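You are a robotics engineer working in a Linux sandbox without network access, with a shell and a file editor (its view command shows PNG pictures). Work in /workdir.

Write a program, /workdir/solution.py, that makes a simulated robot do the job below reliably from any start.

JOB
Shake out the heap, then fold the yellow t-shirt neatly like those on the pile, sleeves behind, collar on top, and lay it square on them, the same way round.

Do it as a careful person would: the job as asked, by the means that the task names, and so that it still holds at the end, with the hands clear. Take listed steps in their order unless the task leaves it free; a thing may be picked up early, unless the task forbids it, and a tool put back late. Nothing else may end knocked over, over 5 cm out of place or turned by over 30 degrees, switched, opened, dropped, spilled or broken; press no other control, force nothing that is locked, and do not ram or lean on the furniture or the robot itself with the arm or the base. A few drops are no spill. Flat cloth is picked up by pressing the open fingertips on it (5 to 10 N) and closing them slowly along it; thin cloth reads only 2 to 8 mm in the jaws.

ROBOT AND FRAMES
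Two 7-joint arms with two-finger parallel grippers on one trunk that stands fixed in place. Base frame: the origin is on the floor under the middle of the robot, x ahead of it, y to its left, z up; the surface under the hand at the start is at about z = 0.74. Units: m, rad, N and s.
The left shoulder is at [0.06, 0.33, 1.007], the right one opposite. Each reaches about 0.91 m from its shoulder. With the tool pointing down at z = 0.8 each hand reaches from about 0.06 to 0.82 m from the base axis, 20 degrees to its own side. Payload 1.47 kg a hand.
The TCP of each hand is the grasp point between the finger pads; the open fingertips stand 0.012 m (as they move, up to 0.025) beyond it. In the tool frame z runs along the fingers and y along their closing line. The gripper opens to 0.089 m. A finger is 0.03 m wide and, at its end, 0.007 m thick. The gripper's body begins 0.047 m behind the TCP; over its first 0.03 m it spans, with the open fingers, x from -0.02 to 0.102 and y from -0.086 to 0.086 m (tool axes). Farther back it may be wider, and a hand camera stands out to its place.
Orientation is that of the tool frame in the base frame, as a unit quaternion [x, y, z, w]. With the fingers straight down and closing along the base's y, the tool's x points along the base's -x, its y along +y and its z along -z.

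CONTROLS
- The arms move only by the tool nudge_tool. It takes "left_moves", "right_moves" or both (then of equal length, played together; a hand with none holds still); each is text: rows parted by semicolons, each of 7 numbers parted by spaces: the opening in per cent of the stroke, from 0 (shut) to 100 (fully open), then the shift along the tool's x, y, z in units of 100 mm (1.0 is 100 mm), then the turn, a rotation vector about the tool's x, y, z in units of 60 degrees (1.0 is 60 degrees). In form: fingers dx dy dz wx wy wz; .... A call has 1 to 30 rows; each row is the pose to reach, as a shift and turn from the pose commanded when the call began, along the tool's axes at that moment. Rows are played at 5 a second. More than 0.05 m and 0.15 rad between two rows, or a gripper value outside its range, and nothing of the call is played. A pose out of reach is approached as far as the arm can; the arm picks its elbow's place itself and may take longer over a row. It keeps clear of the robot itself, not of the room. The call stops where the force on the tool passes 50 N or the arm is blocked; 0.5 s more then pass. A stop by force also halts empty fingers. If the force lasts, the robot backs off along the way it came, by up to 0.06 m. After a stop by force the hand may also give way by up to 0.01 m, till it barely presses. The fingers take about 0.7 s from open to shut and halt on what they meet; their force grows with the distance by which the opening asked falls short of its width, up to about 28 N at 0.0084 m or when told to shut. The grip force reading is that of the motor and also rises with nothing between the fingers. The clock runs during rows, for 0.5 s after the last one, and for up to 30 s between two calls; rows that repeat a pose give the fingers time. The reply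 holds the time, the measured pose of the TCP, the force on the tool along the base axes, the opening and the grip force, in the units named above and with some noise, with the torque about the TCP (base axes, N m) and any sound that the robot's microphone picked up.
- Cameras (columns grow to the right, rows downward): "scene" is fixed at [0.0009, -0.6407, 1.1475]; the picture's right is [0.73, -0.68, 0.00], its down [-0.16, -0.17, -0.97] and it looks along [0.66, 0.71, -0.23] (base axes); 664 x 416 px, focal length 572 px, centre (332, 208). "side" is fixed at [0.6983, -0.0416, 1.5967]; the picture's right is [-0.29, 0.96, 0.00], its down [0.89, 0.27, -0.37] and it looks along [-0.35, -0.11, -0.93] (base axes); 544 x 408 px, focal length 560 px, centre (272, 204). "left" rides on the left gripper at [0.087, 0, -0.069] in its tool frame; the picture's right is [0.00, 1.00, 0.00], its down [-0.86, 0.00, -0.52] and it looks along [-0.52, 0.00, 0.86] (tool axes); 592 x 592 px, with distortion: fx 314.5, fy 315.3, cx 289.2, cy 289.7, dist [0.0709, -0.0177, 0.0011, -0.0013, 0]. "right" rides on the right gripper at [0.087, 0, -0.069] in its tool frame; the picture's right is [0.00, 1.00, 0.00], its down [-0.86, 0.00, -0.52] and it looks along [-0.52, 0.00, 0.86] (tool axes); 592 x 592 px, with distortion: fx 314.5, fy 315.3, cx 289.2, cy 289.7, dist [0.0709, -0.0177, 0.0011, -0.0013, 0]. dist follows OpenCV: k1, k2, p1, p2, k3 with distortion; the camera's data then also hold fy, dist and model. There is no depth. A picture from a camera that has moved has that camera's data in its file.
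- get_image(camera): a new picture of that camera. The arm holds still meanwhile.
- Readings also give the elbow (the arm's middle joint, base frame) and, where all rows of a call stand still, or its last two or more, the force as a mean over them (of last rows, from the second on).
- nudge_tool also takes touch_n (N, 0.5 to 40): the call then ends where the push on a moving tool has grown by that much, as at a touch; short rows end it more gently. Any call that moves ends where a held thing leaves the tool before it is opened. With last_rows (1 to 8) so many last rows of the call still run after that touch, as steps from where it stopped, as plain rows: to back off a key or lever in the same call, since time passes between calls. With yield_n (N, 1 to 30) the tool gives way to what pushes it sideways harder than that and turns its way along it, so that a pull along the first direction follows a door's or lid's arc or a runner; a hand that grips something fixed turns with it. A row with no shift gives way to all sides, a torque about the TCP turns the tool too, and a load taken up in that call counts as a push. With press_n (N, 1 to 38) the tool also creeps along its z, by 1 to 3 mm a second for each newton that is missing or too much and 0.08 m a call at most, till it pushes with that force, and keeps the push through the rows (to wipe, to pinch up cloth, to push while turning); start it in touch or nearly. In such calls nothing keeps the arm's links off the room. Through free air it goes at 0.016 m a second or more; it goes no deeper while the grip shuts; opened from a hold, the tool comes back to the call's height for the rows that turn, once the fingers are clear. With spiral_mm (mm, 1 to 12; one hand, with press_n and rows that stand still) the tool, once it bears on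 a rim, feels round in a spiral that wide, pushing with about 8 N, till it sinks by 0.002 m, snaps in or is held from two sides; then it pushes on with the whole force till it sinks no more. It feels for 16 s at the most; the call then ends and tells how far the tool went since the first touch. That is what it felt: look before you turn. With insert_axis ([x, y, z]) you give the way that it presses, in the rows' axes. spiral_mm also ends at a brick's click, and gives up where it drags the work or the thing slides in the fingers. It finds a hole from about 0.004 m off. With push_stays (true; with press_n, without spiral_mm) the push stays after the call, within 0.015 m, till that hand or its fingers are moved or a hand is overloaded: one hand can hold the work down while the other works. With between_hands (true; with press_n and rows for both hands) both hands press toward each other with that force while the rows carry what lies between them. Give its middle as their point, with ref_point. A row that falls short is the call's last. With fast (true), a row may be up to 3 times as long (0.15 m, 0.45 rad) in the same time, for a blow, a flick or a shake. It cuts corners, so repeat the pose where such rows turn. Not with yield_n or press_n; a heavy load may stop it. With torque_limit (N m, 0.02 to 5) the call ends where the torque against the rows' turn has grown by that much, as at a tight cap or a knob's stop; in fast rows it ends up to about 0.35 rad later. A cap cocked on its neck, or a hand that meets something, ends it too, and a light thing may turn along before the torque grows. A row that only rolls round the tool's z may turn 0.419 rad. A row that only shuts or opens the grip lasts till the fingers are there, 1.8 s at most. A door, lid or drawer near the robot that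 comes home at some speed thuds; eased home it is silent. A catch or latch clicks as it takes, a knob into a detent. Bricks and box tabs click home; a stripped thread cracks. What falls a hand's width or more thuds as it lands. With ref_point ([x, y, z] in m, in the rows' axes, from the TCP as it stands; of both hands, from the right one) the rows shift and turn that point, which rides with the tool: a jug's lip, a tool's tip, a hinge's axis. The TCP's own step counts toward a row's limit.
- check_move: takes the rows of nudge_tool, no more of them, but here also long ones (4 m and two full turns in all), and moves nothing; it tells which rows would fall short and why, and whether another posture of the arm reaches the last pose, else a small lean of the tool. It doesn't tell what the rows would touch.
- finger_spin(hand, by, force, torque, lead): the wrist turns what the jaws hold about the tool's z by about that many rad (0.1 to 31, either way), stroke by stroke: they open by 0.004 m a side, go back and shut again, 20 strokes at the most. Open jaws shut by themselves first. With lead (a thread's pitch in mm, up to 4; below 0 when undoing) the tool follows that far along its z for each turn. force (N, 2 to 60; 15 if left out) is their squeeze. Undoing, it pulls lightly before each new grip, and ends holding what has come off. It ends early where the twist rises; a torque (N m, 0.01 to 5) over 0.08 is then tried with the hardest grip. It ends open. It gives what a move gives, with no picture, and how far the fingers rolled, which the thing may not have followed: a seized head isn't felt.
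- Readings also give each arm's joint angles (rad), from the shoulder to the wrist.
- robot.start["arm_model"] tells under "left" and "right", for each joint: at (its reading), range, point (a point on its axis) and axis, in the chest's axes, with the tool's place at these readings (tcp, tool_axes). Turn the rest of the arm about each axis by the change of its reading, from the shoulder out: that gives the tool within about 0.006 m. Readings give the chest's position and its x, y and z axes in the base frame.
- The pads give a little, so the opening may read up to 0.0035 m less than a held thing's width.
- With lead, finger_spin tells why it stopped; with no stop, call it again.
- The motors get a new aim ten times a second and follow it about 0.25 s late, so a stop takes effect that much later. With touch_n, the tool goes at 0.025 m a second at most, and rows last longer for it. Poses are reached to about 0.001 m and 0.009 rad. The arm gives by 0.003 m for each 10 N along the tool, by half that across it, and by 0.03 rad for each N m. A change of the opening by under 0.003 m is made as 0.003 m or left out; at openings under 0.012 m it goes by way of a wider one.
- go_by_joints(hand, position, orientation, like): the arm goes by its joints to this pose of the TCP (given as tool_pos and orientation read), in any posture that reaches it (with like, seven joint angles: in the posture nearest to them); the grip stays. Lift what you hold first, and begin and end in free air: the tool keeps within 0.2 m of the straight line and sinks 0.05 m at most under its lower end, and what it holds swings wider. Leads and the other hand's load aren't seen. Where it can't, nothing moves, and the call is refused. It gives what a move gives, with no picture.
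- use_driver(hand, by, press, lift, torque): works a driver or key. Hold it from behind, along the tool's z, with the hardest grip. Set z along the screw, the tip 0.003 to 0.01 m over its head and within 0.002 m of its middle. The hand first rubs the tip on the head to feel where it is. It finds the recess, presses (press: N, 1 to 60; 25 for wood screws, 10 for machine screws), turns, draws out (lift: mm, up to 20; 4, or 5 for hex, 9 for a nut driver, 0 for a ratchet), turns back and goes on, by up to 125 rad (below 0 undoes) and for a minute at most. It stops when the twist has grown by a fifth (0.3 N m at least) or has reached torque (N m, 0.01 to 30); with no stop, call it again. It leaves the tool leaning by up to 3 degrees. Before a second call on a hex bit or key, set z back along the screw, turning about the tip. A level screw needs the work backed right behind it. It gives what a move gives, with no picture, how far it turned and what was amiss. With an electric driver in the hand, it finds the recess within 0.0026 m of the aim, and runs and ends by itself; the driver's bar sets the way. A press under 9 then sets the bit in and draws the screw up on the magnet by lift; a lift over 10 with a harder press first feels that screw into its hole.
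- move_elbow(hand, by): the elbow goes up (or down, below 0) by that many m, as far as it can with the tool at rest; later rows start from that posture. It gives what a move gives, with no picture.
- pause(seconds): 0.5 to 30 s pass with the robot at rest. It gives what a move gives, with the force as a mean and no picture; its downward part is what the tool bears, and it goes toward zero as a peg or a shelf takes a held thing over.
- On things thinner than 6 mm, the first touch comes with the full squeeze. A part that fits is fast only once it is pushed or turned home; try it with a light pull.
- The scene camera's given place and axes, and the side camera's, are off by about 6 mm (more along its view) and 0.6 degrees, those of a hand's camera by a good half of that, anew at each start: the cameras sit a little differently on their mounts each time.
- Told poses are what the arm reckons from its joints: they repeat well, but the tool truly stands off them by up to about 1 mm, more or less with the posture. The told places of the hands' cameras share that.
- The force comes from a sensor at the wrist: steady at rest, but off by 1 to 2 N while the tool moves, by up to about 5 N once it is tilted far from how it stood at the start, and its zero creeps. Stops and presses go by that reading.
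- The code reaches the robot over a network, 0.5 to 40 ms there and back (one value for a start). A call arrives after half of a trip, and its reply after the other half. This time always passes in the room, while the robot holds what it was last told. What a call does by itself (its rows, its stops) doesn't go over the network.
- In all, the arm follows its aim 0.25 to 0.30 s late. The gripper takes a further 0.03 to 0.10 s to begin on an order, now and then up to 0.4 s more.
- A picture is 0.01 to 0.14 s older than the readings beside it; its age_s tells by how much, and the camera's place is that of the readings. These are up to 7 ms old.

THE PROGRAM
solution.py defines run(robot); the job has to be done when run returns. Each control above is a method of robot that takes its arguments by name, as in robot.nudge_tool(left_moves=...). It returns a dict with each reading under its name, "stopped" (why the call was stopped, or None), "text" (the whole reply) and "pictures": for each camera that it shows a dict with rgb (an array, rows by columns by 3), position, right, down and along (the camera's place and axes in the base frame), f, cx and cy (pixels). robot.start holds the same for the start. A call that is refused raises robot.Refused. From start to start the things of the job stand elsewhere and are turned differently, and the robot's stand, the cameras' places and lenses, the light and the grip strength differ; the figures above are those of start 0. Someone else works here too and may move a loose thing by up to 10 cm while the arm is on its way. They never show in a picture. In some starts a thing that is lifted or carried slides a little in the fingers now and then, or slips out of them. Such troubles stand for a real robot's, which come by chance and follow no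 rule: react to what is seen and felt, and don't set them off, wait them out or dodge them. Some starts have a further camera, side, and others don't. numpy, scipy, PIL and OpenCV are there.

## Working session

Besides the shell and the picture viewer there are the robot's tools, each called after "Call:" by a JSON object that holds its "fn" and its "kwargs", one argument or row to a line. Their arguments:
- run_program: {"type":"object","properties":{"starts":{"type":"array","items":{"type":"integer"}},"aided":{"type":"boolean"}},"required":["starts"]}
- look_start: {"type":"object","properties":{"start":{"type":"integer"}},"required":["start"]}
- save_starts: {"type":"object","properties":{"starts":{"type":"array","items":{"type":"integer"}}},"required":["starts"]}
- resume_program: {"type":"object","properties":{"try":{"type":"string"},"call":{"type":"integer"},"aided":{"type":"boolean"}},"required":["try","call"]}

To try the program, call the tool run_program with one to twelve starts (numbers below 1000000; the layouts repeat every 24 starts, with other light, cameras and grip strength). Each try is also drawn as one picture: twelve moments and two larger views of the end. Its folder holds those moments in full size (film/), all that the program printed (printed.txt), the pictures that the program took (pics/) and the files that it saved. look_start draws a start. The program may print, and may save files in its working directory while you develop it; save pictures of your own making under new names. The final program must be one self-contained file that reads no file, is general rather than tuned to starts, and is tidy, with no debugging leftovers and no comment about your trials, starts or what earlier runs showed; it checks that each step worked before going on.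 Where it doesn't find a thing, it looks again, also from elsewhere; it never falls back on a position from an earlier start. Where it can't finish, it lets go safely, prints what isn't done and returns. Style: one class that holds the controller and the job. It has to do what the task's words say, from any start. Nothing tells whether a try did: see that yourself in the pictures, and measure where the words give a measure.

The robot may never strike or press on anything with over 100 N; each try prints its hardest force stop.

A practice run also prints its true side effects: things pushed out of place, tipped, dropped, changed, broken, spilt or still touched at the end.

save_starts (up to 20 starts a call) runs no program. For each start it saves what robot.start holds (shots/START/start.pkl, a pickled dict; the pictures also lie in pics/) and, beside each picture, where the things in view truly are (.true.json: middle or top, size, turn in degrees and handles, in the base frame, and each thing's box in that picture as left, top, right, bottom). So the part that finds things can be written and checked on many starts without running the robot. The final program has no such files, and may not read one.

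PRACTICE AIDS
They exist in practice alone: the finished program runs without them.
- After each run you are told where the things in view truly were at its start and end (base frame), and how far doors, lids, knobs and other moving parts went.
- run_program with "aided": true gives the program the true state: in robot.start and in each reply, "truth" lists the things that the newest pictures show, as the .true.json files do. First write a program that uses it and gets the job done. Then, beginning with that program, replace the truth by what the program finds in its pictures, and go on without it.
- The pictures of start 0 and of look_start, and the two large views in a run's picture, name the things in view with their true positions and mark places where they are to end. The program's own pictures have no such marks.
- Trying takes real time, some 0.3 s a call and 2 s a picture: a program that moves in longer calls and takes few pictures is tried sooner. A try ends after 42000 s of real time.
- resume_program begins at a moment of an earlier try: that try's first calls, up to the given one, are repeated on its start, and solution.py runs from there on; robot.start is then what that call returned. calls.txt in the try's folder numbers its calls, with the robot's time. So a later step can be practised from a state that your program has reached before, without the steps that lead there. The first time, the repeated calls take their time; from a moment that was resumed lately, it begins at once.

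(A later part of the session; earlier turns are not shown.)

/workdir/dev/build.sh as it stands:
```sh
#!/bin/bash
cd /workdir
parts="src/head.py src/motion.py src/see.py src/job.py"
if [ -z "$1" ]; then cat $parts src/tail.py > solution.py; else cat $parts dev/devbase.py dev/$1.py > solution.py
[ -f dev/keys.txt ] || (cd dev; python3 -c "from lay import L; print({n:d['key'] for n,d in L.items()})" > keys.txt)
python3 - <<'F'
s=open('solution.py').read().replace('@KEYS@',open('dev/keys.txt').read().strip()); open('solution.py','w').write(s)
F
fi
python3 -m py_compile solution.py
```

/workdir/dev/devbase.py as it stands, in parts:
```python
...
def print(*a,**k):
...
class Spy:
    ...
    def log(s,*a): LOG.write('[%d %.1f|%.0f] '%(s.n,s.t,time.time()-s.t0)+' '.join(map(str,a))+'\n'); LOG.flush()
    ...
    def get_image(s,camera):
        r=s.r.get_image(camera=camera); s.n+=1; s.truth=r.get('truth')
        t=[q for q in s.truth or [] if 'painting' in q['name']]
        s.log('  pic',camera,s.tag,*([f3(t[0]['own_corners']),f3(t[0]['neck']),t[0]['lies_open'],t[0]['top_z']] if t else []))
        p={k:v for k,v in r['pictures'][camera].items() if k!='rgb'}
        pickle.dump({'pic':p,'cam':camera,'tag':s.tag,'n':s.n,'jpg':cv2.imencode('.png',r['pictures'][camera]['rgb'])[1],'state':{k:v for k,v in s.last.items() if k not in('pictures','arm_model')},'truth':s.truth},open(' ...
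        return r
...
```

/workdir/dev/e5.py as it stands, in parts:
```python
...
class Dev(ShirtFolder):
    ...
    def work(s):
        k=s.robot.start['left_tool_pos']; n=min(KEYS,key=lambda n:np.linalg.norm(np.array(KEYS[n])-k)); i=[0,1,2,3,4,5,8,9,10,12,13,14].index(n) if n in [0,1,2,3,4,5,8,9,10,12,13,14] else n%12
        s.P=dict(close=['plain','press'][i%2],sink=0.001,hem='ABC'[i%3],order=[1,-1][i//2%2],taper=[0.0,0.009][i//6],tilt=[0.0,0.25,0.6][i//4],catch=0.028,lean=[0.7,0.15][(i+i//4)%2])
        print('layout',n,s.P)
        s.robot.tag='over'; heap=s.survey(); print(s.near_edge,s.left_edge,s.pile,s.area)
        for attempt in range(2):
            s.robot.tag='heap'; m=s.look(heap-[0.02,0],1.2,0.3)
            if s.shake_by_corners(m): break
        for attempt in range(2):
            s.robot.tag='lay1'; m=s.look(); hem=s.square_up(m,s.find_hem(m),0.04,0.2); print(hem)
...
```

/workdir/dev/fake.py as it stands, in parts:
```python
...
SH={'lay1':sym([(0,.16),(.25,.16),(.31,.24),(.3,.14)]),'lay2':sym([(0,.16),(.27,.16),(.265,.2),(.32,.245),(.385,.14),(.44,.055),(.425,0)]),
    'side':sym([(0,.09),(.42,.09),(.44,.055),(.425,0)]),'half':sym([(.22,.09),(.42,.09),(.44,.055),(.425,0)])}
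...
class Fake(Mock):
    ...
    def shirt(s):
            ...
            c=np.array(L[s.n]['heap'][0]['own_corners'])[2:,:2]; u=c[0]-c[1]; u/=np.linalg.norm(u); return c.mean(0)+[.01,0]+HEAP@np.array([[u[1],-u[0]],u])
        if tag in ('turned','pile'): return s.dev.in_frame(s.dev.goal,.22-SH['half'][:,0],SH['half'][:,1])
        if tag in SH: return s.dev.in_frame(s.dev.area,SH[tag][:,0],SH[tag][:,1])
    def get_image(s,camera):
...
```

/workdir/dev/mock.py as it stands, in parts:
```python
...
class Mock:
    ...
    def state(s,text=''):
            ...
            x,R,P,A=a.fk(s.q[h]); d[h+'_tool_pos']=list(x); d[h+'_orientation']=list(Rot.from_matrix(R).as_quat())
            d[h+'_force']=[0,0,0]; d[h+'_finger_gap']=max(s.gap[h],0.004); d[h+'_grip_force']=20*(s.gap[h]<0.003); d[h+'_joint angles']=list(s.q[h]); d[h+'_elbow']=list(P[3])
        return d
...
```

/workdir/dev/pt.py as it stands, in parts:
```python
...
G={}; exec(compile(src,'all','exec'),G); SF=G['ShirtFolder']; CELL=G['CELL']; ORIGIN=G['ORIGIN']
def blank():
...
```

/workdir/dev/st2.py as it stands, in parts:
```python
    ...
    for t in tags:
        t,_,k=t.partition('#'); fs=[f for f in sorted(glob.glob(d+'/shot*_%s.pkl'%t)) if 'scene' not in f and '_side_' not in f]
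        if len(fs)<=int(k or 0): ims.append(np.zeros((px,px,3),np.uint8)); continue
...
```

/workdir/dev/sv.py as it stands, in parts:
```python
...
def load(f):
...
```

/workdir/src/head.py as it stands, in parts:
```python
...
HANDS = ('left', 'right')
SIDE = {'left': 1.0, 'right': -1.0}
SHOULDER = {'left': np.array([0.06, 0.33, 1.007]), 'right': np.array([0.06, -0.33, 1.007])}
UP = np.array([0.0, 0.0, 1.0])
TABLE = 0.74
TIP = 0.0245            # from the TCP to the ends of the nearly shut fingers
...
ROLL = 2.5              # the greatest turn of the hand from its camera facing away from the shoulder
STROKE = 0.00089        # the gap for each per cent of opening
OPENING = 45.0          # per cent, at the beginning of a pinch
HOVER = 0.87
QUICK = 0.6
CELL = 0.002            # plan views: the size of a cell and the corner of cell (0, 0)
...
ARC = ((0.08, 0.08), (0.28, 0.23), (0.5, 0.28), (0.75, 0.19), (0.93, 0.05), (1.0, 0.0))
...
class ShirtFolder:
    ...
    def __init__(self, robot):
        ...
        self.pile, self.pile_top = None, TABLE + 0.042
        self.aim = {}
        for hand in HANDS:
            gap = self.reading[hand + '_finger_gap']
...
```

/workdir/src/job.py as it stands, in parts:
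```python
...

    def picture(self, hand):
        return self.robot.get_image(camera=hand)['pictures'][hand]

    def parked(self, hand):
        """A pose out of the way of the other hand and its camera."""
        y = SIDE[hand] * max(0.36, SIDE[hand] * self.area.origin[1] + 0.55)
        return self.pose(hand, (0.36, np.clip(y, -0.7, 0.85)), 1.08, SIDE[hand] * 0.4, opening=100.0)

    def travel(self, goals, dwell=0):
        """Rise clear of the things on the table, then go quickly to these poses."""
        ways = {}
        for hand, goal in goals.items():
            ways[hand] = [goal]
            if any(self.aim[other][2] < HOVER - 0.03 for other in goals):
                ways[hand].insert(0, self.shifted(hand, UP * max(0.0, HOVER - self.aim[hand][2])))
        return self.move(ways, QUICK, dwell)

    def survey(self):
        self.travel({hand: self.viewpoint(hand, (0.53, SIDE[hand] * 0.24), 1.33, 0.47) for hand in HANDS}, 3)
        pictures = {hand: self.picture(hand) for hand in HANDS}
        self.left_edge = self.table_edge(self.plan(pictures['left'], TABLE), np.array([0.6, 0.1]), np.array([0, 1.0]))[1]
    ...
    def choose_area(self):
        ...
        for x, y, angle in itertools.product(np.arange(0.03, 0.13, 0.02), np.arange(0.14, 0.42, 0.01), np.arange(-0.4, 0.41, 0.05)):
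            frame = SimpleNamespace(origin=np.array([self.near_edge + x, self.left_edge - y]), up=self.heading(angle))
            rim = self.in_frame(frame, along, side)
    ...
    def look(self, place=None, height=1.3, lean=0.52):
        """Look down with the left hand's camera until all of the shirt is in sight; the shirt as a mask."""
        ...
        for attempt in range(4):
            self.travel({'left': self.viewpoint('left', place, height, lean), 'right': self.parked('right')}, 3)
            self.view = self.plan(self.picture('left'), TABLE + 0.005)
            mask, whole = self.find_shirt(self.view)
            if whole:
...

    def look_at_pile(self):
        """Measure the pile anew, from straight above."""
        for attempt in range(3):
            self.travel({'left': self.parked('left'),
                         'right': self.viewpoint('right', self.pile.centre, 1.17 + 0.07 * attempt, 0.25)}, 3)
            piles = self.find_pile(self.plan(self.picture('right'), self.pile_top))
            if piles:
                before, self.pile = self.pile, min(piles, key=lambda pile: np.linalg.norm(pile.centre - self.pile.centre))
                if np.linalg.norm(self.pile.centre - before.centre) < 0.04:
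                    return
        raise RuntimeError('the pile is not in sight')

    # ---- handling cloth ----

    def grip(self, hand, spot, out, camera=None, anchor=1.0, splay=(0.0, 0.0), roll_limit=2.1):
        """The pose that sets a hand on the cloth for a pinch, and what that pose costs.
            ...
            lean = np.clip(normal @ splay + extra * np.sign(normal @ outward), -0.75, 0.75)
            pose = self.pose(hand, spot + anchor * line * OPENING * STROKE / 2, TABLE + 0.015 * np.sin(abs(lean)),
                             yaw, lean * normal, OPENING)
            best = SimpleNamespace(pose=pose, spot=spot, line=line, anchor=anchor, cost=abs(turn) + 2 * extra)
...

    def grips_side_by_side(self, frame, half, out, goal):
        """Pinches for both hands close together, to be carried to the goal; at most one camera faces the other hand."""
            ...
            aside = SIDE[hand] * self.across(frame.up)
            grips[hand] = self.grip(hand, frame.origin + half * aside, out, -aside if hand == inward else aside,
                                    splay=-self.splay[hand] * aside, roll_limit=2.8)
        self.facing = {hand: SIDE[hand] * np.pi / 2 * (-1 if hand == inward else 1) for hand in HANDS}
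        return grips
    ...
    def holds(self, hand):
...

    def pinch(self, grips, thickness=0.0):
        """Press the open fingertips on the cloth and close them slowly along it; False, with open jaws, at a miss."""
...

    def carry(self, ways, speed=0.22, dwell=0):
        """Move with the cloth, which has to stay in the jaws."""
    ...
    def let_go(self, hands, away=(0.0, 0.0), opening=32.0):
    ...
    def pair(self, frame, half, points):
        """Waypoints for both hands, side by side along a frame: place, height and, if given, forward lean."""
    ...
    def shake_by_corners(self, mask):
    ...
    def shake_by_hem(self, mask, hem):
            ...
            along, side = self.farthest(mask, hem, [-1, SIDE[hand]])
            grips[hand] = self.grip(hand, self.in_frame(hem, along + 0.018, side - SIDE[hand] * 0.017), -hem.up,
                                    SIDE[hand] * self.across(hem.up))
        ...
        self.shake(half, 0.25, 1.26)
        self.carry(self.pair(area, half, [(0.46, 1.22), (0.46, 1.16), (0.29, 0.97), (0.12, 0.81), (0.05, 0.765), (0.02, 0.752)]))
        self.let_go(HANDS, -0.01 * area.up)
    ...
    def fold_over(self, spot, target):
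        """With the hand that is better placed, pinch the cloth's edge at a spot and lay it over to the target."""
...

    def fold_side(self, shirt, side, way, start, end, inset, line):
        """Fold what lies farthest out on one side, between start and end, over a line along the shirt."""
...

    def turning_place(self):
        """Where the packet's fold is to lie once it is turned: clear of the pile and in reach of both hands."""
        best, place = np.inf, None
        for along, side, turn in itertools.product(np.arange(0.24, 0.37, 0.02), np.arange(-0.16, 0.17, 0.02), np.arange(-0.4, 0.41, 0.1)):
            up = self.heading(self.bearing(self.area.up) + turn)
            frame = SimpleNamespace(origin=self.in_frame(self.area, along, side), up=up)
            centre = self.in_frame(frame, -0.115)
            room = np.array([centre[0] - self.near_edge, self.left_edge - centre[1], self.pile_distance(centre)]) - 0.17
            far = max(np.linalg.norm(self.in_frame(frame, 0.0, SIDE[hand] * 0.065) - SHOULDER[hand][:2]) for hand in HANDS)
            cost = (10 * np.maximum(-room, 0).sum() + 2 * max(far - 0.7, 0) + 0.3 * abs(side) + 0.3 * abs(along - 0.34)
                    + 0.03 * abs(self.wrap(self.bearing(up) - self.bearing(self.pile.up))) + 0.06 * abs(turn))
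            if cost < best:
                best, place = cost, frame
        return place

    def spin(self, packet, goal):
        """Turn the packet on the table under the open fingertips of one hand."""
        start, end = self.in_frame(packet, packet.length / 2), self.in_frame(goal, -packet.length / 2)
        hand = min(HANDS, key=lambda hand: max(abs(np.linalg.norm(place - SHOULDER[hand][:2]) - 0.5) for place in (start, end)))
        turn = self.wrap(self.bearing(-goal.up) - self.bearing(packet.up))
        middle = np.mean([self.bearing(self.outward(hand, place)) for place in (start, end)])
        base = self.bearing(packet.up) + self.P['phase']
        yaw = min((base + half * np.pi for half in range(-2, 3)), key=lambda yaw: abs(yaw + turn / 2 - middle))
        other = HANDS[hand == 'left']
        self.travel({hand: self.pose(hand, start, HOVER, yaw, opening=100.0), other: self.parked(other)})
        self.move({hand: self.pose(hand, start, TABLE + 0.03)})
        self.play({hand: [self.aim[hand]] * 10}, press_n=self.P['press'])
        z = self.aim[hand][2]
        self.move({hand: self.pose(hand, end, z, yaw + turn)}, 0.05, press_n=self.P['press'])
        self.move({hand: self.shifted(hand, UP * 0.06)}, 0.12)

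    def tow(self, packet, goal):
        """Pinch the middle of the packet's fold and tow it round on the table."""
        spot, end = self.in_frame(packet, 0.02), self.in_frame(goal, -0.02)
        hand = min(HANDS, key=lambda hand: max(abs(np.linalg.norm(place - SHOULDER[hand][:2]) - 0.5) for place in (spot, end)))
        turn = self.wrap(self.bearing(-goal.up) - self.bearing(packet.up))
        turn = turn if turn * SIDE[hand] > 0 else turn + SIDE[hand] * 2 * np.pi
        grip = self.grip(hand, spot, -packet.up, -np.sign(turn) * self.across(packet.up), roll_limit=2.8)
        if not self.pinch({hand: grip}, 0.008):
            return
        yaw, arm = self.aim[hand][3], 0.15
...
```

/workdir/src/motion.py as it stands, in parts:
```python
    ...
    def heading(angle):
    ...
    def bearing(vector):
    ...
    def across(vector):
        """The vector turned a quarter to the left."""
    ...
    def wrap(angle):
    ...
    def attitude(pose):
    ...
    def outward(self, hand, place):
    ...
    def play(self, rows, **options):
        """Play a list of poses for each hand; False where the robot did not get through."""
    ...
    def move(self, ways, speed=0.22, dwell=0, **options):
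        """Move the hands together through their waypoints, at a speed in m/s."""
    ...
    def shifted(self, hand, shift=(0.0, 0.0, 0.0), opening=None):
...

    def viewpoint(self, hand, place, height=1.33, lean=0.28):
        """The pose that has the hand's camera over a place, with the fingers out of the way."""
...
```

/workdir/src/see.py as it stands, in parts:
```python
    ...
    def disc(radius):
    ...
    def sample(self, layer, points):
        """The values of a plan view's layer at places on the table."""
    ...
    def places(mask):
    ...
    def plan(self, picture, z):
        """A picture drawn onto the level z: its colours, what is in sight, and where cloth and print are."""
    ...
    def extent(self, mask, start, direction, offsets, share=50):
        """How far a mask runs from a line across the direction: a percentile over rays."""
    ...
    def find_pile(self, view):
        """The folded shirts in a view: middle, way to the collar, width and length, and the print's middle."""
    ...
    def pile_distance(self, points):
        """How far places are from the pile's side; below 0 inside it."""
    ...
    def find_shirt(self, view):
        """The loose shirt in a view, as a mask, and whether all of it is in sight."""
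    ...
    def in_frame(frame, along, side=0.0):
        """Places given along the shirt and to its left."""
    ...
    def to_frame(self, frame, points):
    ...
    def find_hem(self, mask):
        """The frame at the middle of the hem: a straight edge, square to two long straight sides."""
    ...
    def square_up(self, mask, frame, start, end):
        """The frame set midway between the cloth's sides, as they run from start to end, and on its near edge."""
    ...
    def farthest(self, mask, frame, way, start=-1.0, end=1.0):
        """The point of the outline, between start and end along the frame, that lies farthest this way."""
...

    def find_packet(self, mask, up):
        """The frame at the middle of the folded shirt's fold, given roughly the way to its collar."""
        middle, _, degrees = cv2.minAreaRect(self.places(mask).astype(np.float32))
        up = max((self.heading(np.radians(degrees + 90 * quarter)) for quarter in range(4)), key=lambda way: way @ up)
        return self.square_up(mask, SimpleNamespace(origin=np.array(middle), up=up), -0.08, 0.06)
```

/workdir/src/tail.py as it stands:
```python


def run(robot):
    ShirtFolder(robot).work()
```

View /workdir/v/m.png

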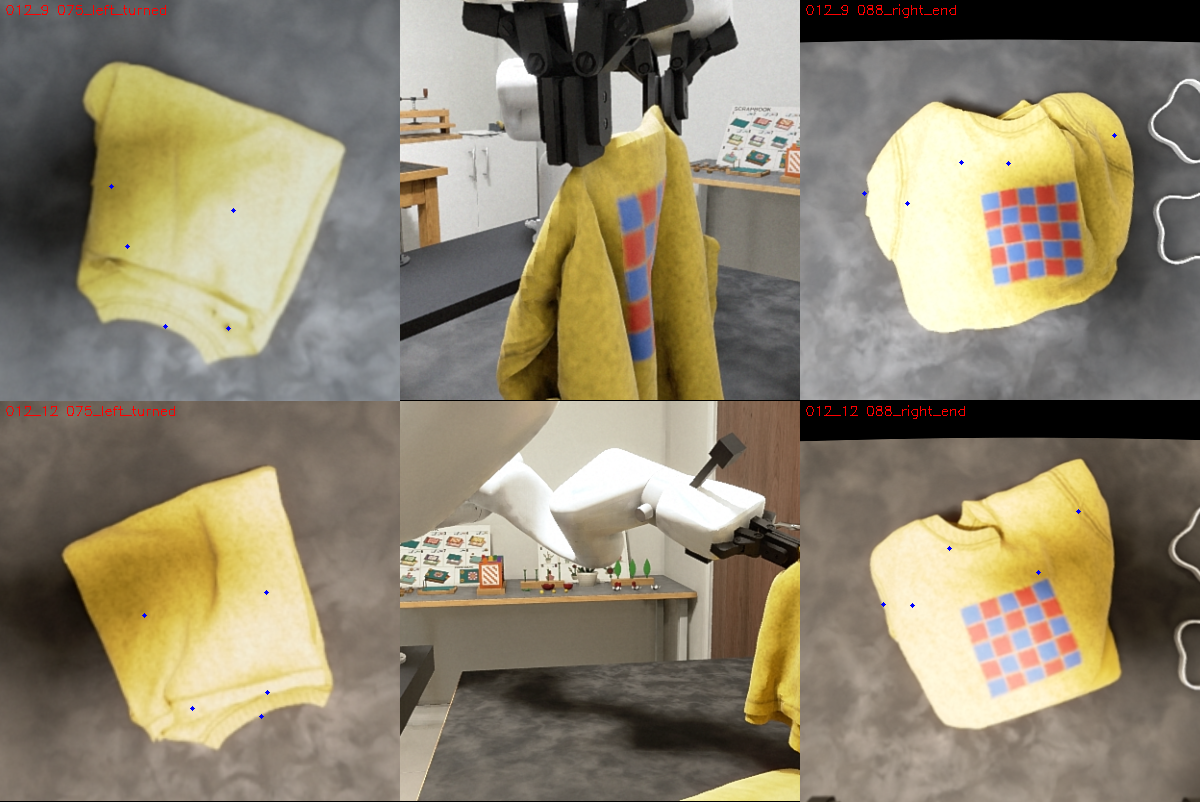

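```bash
cd /workdir/dev; python3 st2.py 012 260 0.27 'lay2,hem1,side1#0' 6 0 9 13 4; for n in 0 9 13 4; do echo $n; sed -n '/pic left hem1/,/pic left side1/p' ../runs/012_start$n/log.txt | grep -A1 "touch_n': 20" | grep nudge | sed 's/.*nudge//; s/ F\[.*//' | tr '\n' ' '; grep -A1 "pic left lay2" ../runs/012_start$n/log.txt | tail -2 | cut -c1-140;  done
```

```text
0
 8 {'touch_n': 20} R[0.591 -0.108 0.765]  9  R[0.591 0.034 0.772]  8 {'touch_n': 20} L[0.669 0.225 0.767]  10  L[0.660 0.078 0.774] [27 55.5|795]   pic left lay2 [0.332 -0.094 0.745 0.332 0.224 0.751 0.645 0.222 0.747 0.643 -0.083 0.741] [0.753 0.064 0.742] 0.94 0.769
  print: namespace(origin=array([0.33006867, 0.06615246]), up=array([ 0.99952642, -0.03077228]), half=np.float64(0.164), length=np.float64(0
9
 8 {'touch_n': 20} R[0.659 -0.041 0.768]  6  R[0.656 0.076 0.775]  8 {'touch_n': 20} L[0.669 0.279 0.767]  10  L[0.664 0.133 0.773] [27 61.8|940]   pic left lay2 [0.332 -0.054 0.743 0.333 0.255 0.742 0.631 0.266 0.741 0.643 -0.030 0.741] [0.747 0.114 0.742] 0.91 0.774
  print: namespace(origin=array([0.32993115, 0.11476092]), up=array([ 0.99995686, -0.00928808]), half=np.float64(0.1605), length=np.float64(
13
 8 {'touch_n': 20} R[0.685 -0.131 0.769]  7  R[0.682 -0.006 0.774]  8 {'touch_n': 20} L[0.701 0.183 0.768]  6  L[0.700 0.062 0.773] [29 59.5|869]   pic left lay2 [0.361 -0.136 0.751 0.359 0.179 0.749 0.670 0.169 0.747 0.675 -0.121 0.751] [0.782 0.032 0.742] 0.92 0.772
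  print: namespace(origin=array([0.35497279, 0.02435632]), up=array([0.99998147, 0.00608771]), half=np.float64(0.1625), length=np.float64(0.
4
 8 {'touch_n': 20} L[0.640 0.030 0.768]  8  L[0.635 0.170 0.773]  8 {'touch_n': 20} L[0.625 0.359 0.768]  9  L[0.625 0.215 0.774] [27 63.1|876]   pic left lay2 [0.310 0.032 0.748 0.307 0.350 0.742 0.611 0.362 0.747 0.617 0.039 0.741] [0.730 0.197 0.742] 0.94 0.77
  print: namespace(origin=array([0.30686849, 0.19088035]), up=array([0.99995675, 0.00930031]), half=np.float64(0.1655), length=np.float64(0.
```

View /workdir/v/m.png

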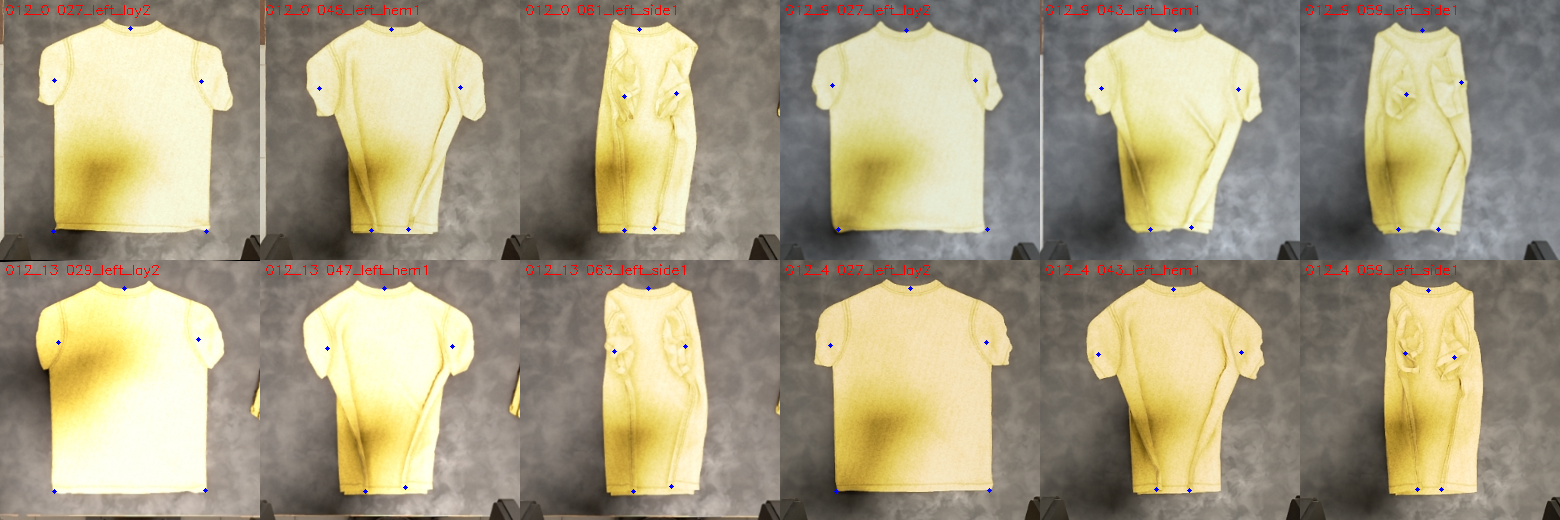

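```bash
cd /workdir; python3 - <<'E'
def sub(s,a,b,cnt=1):
    assert s.count(a)>=1,a
    return s.replace(a,b)
def between(s,a,b,new):
    i=s.index(a); j=s.index(b,i) if b else len(s); return s[:i]+new+s[j:]
s=open('src/see.py').read()
s=between(s,"    def find_packet",None,'''    def find_packet(self, mask, up):
        """The frame at the middle of the folded shirt's fold. The collar is at the end that is least straight."""
        middle, _, degrees = cv2.minAreaRect(self.places(mask).astype(np.float32))
        middle = np.array(middle)

        def collar_likeness(way):
            ends = [self.extent(mask, middle, way, [offset]) for offset in np.linspace(-0.085, 0.085, 18)]
            dip = min(max(ends[:6]), max(ends[-6:])) - np.mean(ends[7:11])
            return dip + 0.004 * way @ up
        up = max((self.heading(np.radians(degrees + 90 * quarter)) for quarter in range(4)), key=collar_likeness)
        return self.square_up(mask, SimpleNamespace(origin=middle, up=up), -0.08, 0.06)

    def offset(self, first, second, place):
        """How far the cloth round a place is shifted in the second view against the first."""
        shared = cv2.erode(np.uint8(first.top & second.top), self.disc(0.03)) > 0
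        rim = cv2.morphologyEx(np.uint8(first.cloth), cv2.MORPH_GRADIENT, self.disc(0.024)) > 0
        points = self.places(shared & rim)
        points = points[np.linalg.norm(points - place, axis=1) < 0.3]
        cloth = self.sample(first.cloth, points)
        shifts = CELL * np.array(list(itertools.product(range(-13, 14), repeat=2)))
        misfit = [(self.sample(second.cloth, points + shift) != cloth).sum() + 300 * np.linalg.norm(shift) for shift in shifts]
        return shifts[np.argmin(misfit)]
''')
open('src/see.py','w').write(s)

s=open('src/motion.py').read()
s=between(s,"    def viewpoint",None,'''    def viewpoint(self, hand, place, height, lean, yaw=0.0):
        """The pose that has the hand's camera over a place, with the fingers out of the way."""
        pose = self.pose(hand, place, height, yaw, lean * self.heading(yaw), 100.0)
        pose[:3] -= self.attitude(pose).apply([0.087, 0.0, -0.069 - TIP])
        return pose
''')
open('src/motion.py','w').write(s)

s=open('src/head.py').read()
s=sub(s,"        self.aim = {}\n","        self.camera_error = dict.fromkeys(HANDS, 0j)\n        self.aim = {}\n")
s=sub(s,"OPENING = 45.0          # per cent, at the beginning of a pinch\n","")
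open('src/head.py','w').write(s)

s=open('src/job.py').read()
s=between(s,"    def picture","    def parked",'''    def picture(self, hand):
        """A picture from a hand's camera, with the camera's known error taken out."""
        picture = self.robot.get_image(camera=hand)['pictures'][hand]
        error = self.camera_error[hand] * np.exp(1j * self.aim[hand][3])
        return {**picture, 'position': np.array(picture['position']) - [error.real, error.imag, 0.0]}

    def view_from(self, hand, place, height, lean, z, yaw=0.0):
        other = HANDS[hand == 'left']
        self.travel({hand: self.viewpoint(hand, place, height, lean, yaw), other: self.parked(other)}, 3)
        return self.plan(self.picture(hand), z)

    def calibrate(self, hand, place, height, z):
        """Find a camera's error: it turns with the hand, while flat cloth seen from one place stays where it is."""
        views, turns = [], []
        for roll in (-1.2, 1.2):
            views.append(self.view_from(hand, place, height, 0.25, z, self.bearing(self.outward(hand, place)) + SIDE[hand] * roll))
            turns.append(np.exp(1j * self.aim[hand][3]))
        self.camera_error[hand] += complex(*self.offset(*views, place)) / (turns[1] - turns[0])

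''')
s=sub(s,'''            self.travel({'left': self.viewpoint('left', place, height, lean), 'right': self.parked('right')}, 3)
            self.view = self.plan(self.picture('left'), TABLE + 0.005)
''','''            self.view = self.view_from('left', place, height, lean, TABLE + 0.005)
''')
s=between(s,"    def look_at_pile","    # ---- handling",'''    def look_at_pile(self):
        """Measure the pile's place anew, from straight above."""
        for attempt in range(4):
            piles = self.find_pile(self.view_from('right', self.pile.centre, 1.2 + 0.04 * attempt, 0.25, self.pile_top))
            if piles:
                pile = min(piles, key=lambda pile: np.linalg.norm(pile.centre - self.pile.centre))
                moved = np.linalg.norm(pile.centre - self.pile.centre)
                self.pile.centre, self.pile.up, self.pile.mark = pile.centre, pile.up, pile.mark
                if moved < 0.04:
                    return
        raise RuntimeError('the pile is not in sight')

''')
s=sub(s,"splay=(0.0, 0.0), roll_limit=2.1):","splay=(0.0, 0.0), roll_limit=2.1, opening=50.0):")
s=sub(s,"anchor * line * OPENING * STROKE / 2","anchor * line * (opening - 6) * STROKE / 2")
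s=sub(s,"yaw, lean * normal, OPENING)","yaw, lean * normal, opening)")
s=sub(s,"def grips_side_by_side(self, frame, half, out, goal):","def grips_side_by_side(self, frame, half, goal, opening):")
s=sub(s,"frame.origin + half * aside, out, -aside","frame.origin + half * aside, -frame.up, -aside")
s=sub(s,"roll_limit=2.8)\n        self.facing","roll_limit=2.8, opening=opening)\n        self.facing")
s=between(s,"    def pinch","    def carry",'''    def press(self, hands, force):
        """Lower the fingertips until they bear on what is under them."""
        for _ in range(5):
            self.play({hand: [self.aim[hand]] * 4 for hand in hands}, press_n=force)
            if all(self.reading[hand + '_force'][2] > 0.65 * force for hand in hands):
                return True
        return False

    def pinch(self, grips, thickness=0.0):
        """Press the open fingertips on the cloth and close them slowly along it; False, with open jaws, at a miss."""
        def raised(height):
            return {hand: grip.pose + np.r_[UP * height, 0, 0, 0, 0] for hand, grip in grips.items()}
        idle = {hand: self.parked(hand) for hand in HANDS if hand not in grips}
        if not (self.travel({**idle, **raised(HOVER - TABLE)}) and self.move(raised(0.01 + thickness))):
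            return False
        self.press(list(grips), 7)
        count = int(max(grip.pose[6] for grip in grips.values()) / 5)
        rows = {hand: [self.shifted(hand, np.r_[-grip.anchor * (grip.pose[6] - max(opening, 6)) * STROKE / 2 * grip.line, 0.0], opening)
                       for opening in [*np.linspace(grip.pose[6], 14, count)[1:], 0.0]] for hand, grip in grips.items()}
        if self.play(rows, press_n=7) and all(self.holds(hand) for hand in grips):
            return True
        self.let_go(list(grips))
        return False

''')
s=sub(s,"along + 0.018, side - SIDE[hand] * 0.017)","along + 0.022, side - SIDE[hand] * 0.018)")
s=sub(s,"(0.05, 0.765), (0.02, 0.752)]))","(0.05, 0.765), (0.024, 0.752)]), self.P['fling'])")
s=sub(s,"self.carry(self.pair(area, half, [(0.46, 1.22), (0.46, 1.16), (0.29","self.carry(self.pair(area, half, [(0.46, 1.22)]))\n        self.carry(self.pair(area, half, [(0.46, 1.16), (0.29")
s=between(s,"    def fold_side(","    def turning_place",'''    def fold_side(self, shirt, side, along, line, flat_reach):
        """Fold one side of the shirt over a line along it, by its edge at this place along it."""
        for attempt in range(4):
            reach = self.extent(self.mask, self.in_frame(shirt, along), side * self.across(shirt.up), [-0.008, 0.0, 0.008])
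            if reach < line + 0.03:
                return
            inset = 0.023 + 0.005 * attempt
            self.fold_over(self.in_frame(shirt, along, side * (reach - inset)),
                           self.in_frame(shirt, along, side * (2 * line - max(reach, flat_reach) + inset)))
            self.mask = self.look()
        raise RuntimeError('a side would not fold')

    def fold_sides(self, shirt):
        half = self.pile.width / 2 - 0.003
        folds = [(side, along, line, self.extent(self.mask, self.in_frame(shirt, along), side * self.across(shirt.up), [-0.008, 0.0, 0.008]))
                 for along, line in ((0.024, half), (self.P['sleeve'] * shirt.length, half - self.P['over'])) for side in (-1, 1)]
        for fold in folds:
            self.robot.tag = ('hem%d' if fold[1] < 0.1 else 'side%d') % fold[0]
            self.fold_side(shirt, *fold)

    def fold_half(self, strip):
        """With both hands, lay the hem onto the shoulders."""
        start, end = 0.022, strip.length - self.P['short'] - 0.022
        corners = [self.farthest(self.mask, strip, [-1, SIDE[hand]], end=0.05) for hand in HANDS]
        half = max((corners[0][1] - corners[1][1]) / 2 - 0.024, 0.064)
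        hem = SimpleNamespace(origin=self.in_frame(strip, start, (corners[0][1] + corners[1][1]) / 2), up=strip.up)
        goal = SimpleNamespace(origin=self.in_frame(strip, end), up=strip.up)
        if not self.pinch(self.grips_side_by_side(hem, half, goal, 50.0), 0.004):
            return False
        span = end - start
        self.carry(self.pair(strip, half, [(start + share * span, TABLE + 0.024 + 1.1 * rise * span) for share, rise in ARC]), 0.16)
        self.let_go(HANDS, 0.015 * strip.up)
        return True

''')
s=between(s,"    def turning_place",None,'''    def turning_place(self):
        """Where the packet's middle is to lie once it is turned: clear of the pile and in reach of both hands."""
        best, place = np.inf, None
        for along, side, turn in itertools.product(np.arange(0.14, 0.35, 0.02), np.arange(-0.16, 0.17, 0.02), np.arange(-0.4, 0.41, 0.1)):
            frame = SimpleNamespace(origin=self.in_frame(self.area, along, side), up=self.heading(self.bearing(self.area.up) + turn))
            room = np.array([frame.origin[0] - self.near_edge, self.left_edge - frame.origin[1], self.pile_distance(frame.origin)]) - 0.17
            distances = np.array([np.linalg.norm(self.in_frame(frame, -0.08, SIDE[hand] * 0.065) - SHOULDER[hand][:2]) for hand in HANDS])
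            cost = (10 * np.maximum(-room, 0).sum() + 2 * np.maximum(np.abs(distances - 0.53) - 0.16, 0).sum() + 0.3 * abs(side)
                    + 0.3 * abs(along - 0.32) + 0.03 * abs(self.wrap(self.bearing(frame.up) - self.bearing(self.pile.up))) + 0.06 * abs(turn))
            if cost < best:
                best, place = cost, frame
        return place

    def spin(self, packet, goal):
        """Turn the packet on the table, under the open fingertips of one hand, until its collar is near."""
        start, end = self.in_frame(packet, packet.length / 2), goal.origin
        hand = min(HANDS, key=lambda hand: max(abs(np.linalg.norm(place - SHOULDER[hand][:2]) - 0.5) for place in (start, end)))
        turn = self.wrap(self.bearing(-goal.up) - self.bearing(packet.up)) * self.P['gain']
        middle = np.mean([self.bearing(self.outward(hand, place)) for place in (start, end)])
        base = self.bearing(packet.up) + self.P['phase']
        yaw = min((base + half * np.pi for half in range(-2, 3)), key=lambda yaw: abs(yaw + turn / 2 - middle))
        yaw = np.clip(yaw + turn / 2 - middle, abs(turn) / 2 - ROLL + 0.2, ROLL - 0.2 - abs(turn) / 2) + middle - turn / 2
        other = HANDS[hand == 'left']
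        self.travel({hand: self.pose(hand, start, HOVER, yaw, opening=100.0), other: self.parked(other)})
        self.move({hand: self.pose(hand, start, TABLE + 0.02)}, 0.12)
        self.press([hand], self.P['press'])
        self.move({hand: self.pose(hand, end, self.aim[hand][2], yaw + turn)}, 0.05, press_n=self.P['press'])
        self.move({hand: self.shifted(hand, UP * 0.06)}, 0.12)

    def stack(self, packet):
        """Take the packet by its open end with both hands and lay it on the pile, turning it over."""
        pile, top = self.pile, self.pile_top
        half, catch = 0.068, self.P['catch']
        end = SimpleNamespace(origin=self.in_frame(packet, packet.length - catch), up=-packet.up)
        goal = SimpleNamespace(origin=pile.centre - packet.length / 2 * pile.up, up=pile.up)
        if not self.pinch(self.grips_side_by_side(end, half, goal, 20 + catch / STROKE), 0.006):
            return False
        drop = packet.length - catch
        self.carry(self.pair(end, half, [(0.015, 0.79), (0.06, 0.89), (0.11, top + drop + 0.05)]), 0.18)
        self.carry(self.pair(goal, half, [(0.008, top + drop + 0.04)]), 0.2, 4)
        self.hook()
        way = [(0.008, 0.97), (0.3, 0.87), (0.6, 0.64), (0.85, 0.36), (0.98, 0.12)][:self.P['steps']]
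        self.carry(self.pair(goal, half, [(0.008 + along * drop, top + height * drop) for along, height in way]), 0.12)
        self.hook()
        self.let_go(HANDS, (0.02 if self.P['steps'] == 5 else 0.0) * pile.up, 40.0)
        return True
''')
open('src/job.py','w').write(s)
s=open('dev/fake.py').read()
s=sub(s,".22-SH['half'][:,0]",".33-SH['half'][:,0]")
s=sub(s,"        if tag in SH:","        if tag=='cal': tag='lay1'\n        if tag in SH:")
open('dev/fake.py','w').write(s)
s=open('dev/mock.py').read()
s=sub(s,"d[h+'_force']=[0,0,0]","d[h+'_force']=[0,0,20]")
open('dev/mock.py','w').write(s)
s=open('dev/devbase.py').read()
s=sub(s,"open('shot_%03d_%s_%s.pkl'","open('shot_%03d_%s_%s.pkl'")
open('dev/devbase.py','w').write(s)
E
cat > dev/e6.py <<'E'
KEYS=@KEYS@
ORDER=[0,1,2,3,4,5,8,9,10,12,13,14]
class Dev(ShirtFolder):
    def hook(s):
        s.robot.tag='hang'; s.robot.get_image(camera='scene')
    def work(s):
        k=s.robot.start['left_tool_pos']; n=min(KEYS,key=lambda n:np.linalg.norm(np.array(KEYS[n])-k)); i=ORDER.index(n) if n in ORDER else n%12
        s.P=dict(splay=0.1,fling=[0.22,0.45,0.7][i%3],sleeve=[0.70,0.74][i%2],over=[0.0,0.006][i//6],short=0.012,press=[9,13][i//2%2],gain=1.05,phase=[0,np.pi/2][i//6],catch=[0.034,0.044][i%2],steps=[4,5,5,4,3,4,5,4,5,4,3,4][i])
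        print('layout',n,s.P)
        s.robot.tag='over'; heap=s.survey(); print(s.near_edge,s.left_edge,s.pile,s.area)
        s.robot.tag='calr'; s.calibrate('right',s.pile.centre,1.2,s.pile_top); s.look_at_pile(); print(s.camera_error,s.pile)
        for attempt in range(3):
            s.robot.tag='heap'; m=s.look(heap-[0.02,0],1.2,0.3)
            if s.shake_by_corners(m): break
        s.robot.tag='cal'; s.calibrate('left',s.in_frame(s.area,0.2),1.3,TABLE+0.005); print(s.camera_error)
        for attempt in range(3):
            s.robot.tag='lay1'; m=s.look(); hem=s.square_up(m,s.find_hem(m),0.04,0.2); print(hem)
            if s.shake_by_hem(m,hem): break
        s.robot.tag='lay2'; s.mask=m=s.look(); shirt=s.square_up(m,s.find_hem(m),0.05,0.22); print(shirt)
        s.fold_sides(shirt)
        for attempt in range(3):
            strip=s.square_up(s.mask,shirt,0.03,0.37); print(strip)
            if s.fold_half(strip): break
            s.mask=s.look()
        else: return
        s.robot.tag='half'; m=s.look(s.in_frame(strip,0.28),1.25,0.4); packet=s.find_packet(m,strip.up); print(packet)
        s.goal=goal=s.turning_place(); print('goal',goal)
        for attempt in range(5):
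            if packet.up@goal.up>-0.9: s.spin(packet,goal)
            else:
                s.robot.tag='pile'; s.look_at_pile(); print(s.pile)
                if s.stack(packet): break
            s.robot.tag='turned'; m=s.look(goal.origin-[0.02,0],1.25,0.3); packet=s.find_packet(m,-goal.up); print(packet)
        s.robot.tag='end'; s.view_from('right',s.pile.centre,1.2,0.25,0.8)
        s.travel({'right':s.parked('right')}); s.robot.get_image(camera='scene')
E
dev/build.sh e6; cd dev; cat > q2.py <<'E'
from pt import *
for n in (0,3,4,5,8,9,12,13):
    d='/workdir/runs/012_start%d'%n; L=open(d+'/log.txt').read().split('\n'); l=[x for x in L if 'namespace(centre' in x][0]
    s=blank(); a=l.split(); s.near_edge,s.left_edge=float(a[1]),float(a[2]); s.pile=eval(l[l.index('namespace(centre'):l.index(' namespace(origin')],dict(namespace=G['SimpleNamespace'],array=np.array,np=np))
    out=[]
    for t in('half','turned'):
        q=load(sorted(glob.glob(d+'/shot*_%s.pkl'%t))[0]); m,w=s.find_shirt(s.plan(q['pic'],0.745)); p=s.find_packet(m,np.array([1. if t=='half' else -1,0]))
        T=[t for t in q['truth'] if 'painting' in t['name']][0]
        out.append('%s ang %.0f w %.3f l %.3f neck %s'%(t,np.degrees(s.bearing(p.up)),2*p.half,p.length,s.to_frame(p,T['neck'][:2]).round(3)))
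    print(n,*out)
print(T)
E
python3 q2.py; OMP_NUM_THREADS=1 timeout 500 python3 fake.py 0 2 4 5 8 10 12 13
```

```text
0 half ang -3 w 0.202 l 0.228 neck [0.213 0.019] turned ang 170 w 0.222 l 0.200 neck [0.073 0.105]
3 half ang 1 w 0.225 l 0.221 neck [0.204 0.001] turned ang 141 w 0.214 l 0.228 neck [ 0.217 -0.002]
4 half ang 4 w 0.199 l 0.224 neck [0.209 0.005] turned ang 110 w 0.196 l 0.234 neck [0.225 0.005]
5 half ang -11 w 0.217 l 0.240 neck [0.224 0.016] turned ang -12 w 0.216 l 0.237 neck [0.221 0.017]
8 half ang -20 w 0.222 l 0.237 neck [ 0.225 -0.012] turned ang 68 w 0.224 l 0.263 neck [ 0.25  -0.013]
9 half ang 6 w 0.211 l 0.240 neck [ 0.221 -0.017] turned ang 168 w 0.210 l 0.237 neck [ 0.216 -0.007]
12 half ang -1 w 0.201 l 0.223 neck [0.211 0.025] turned ang -160 w 0.196 l 0.223 neck [0.214 0.016]
13 half ang 4 w 0.213 l 0.233 neck [0.22  0.005] turned ang 98 w 0.210 l 0.236 neck [ 0.221 -0.002]
{'name': 'yellow painting t-shirt', 'centre': [0.584, 0.034, 0.754], 'corners': [[0.494, 0.147, 0.751], [0.495, -0.068, 0.758], [0.708, -0.041, 0.758], [0.664, 0.154, 0.749]], 'top_z': 0.796, 'own_corners': [[0.621, 0.128, 0.746], [0.524, 0.116, 0.746], [0.501, 0.009, 0.76], [0.655, 0.047, 0.751]], 'lies_open': 0.31, 'neck': [0.574, 0.158, 0.742]}
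0 t=156 calls=81 clear=0.013 [57, 58, 59, 60, 61, 62, 72, 73, 74, 75, 76] area (array([0.33, 0.06]), 0)
2 t=157 calls=83 clear=0.014 [59, 60, 61, 62, 63, 74, 75, 76, 77, 78, 79, 80, 81] area (array([0.32, 0.46]), -23)
4 t=153 calls=81 clear=0.013 [57, 58, 59, 60, 61, 72, 73, 74, 75, 76, 77, 78, 79] area (array([0.32, 0.18]), 0)
5 t=153 calls=81 clear=0.013 [57, 58, 59, 60, 61, 62, 72, 73, 74, 75, 76, 78] area (array([0.31, 0.22]), -11)
8 t=157 calls=81 clear=0.014 [72, 73, 74, 75, 76, 77, 78, 79] area (array([0.35, 0.54]), -20)
10 t=155 calls=81 clear=0.013 [57, 58, 59, 60, 61, 72, 73, 74, 75, 76, 77, 78, 79] area (array([0.32, 0.45]), -11)
12 t=158 calls=81 clear=0.013 [57, 58, 59, 60, 61, 62, 72, 73, 74, 75, 76] area (array([ 0.33, -0.05]), 0)
13 t=155 calls=81 clear=0.011 [57, 58, 59, 60, 61, 72, 73, 74, 75, 76] area (array([0.36, 0.03]), 0)
```

```bash
cd /workdir; sed -i "s/t\[0\]\['lies_open'\],t\[0\]\['top_z'\]\]/t[0]['lies_open'],t[0]['top_z'],f3(np.array(t[0]['corners'])[:,:2])]/" dev/devbase.py; dev/build.sh e6; grep -c "'corners'" solution.py
```

```text
1
```

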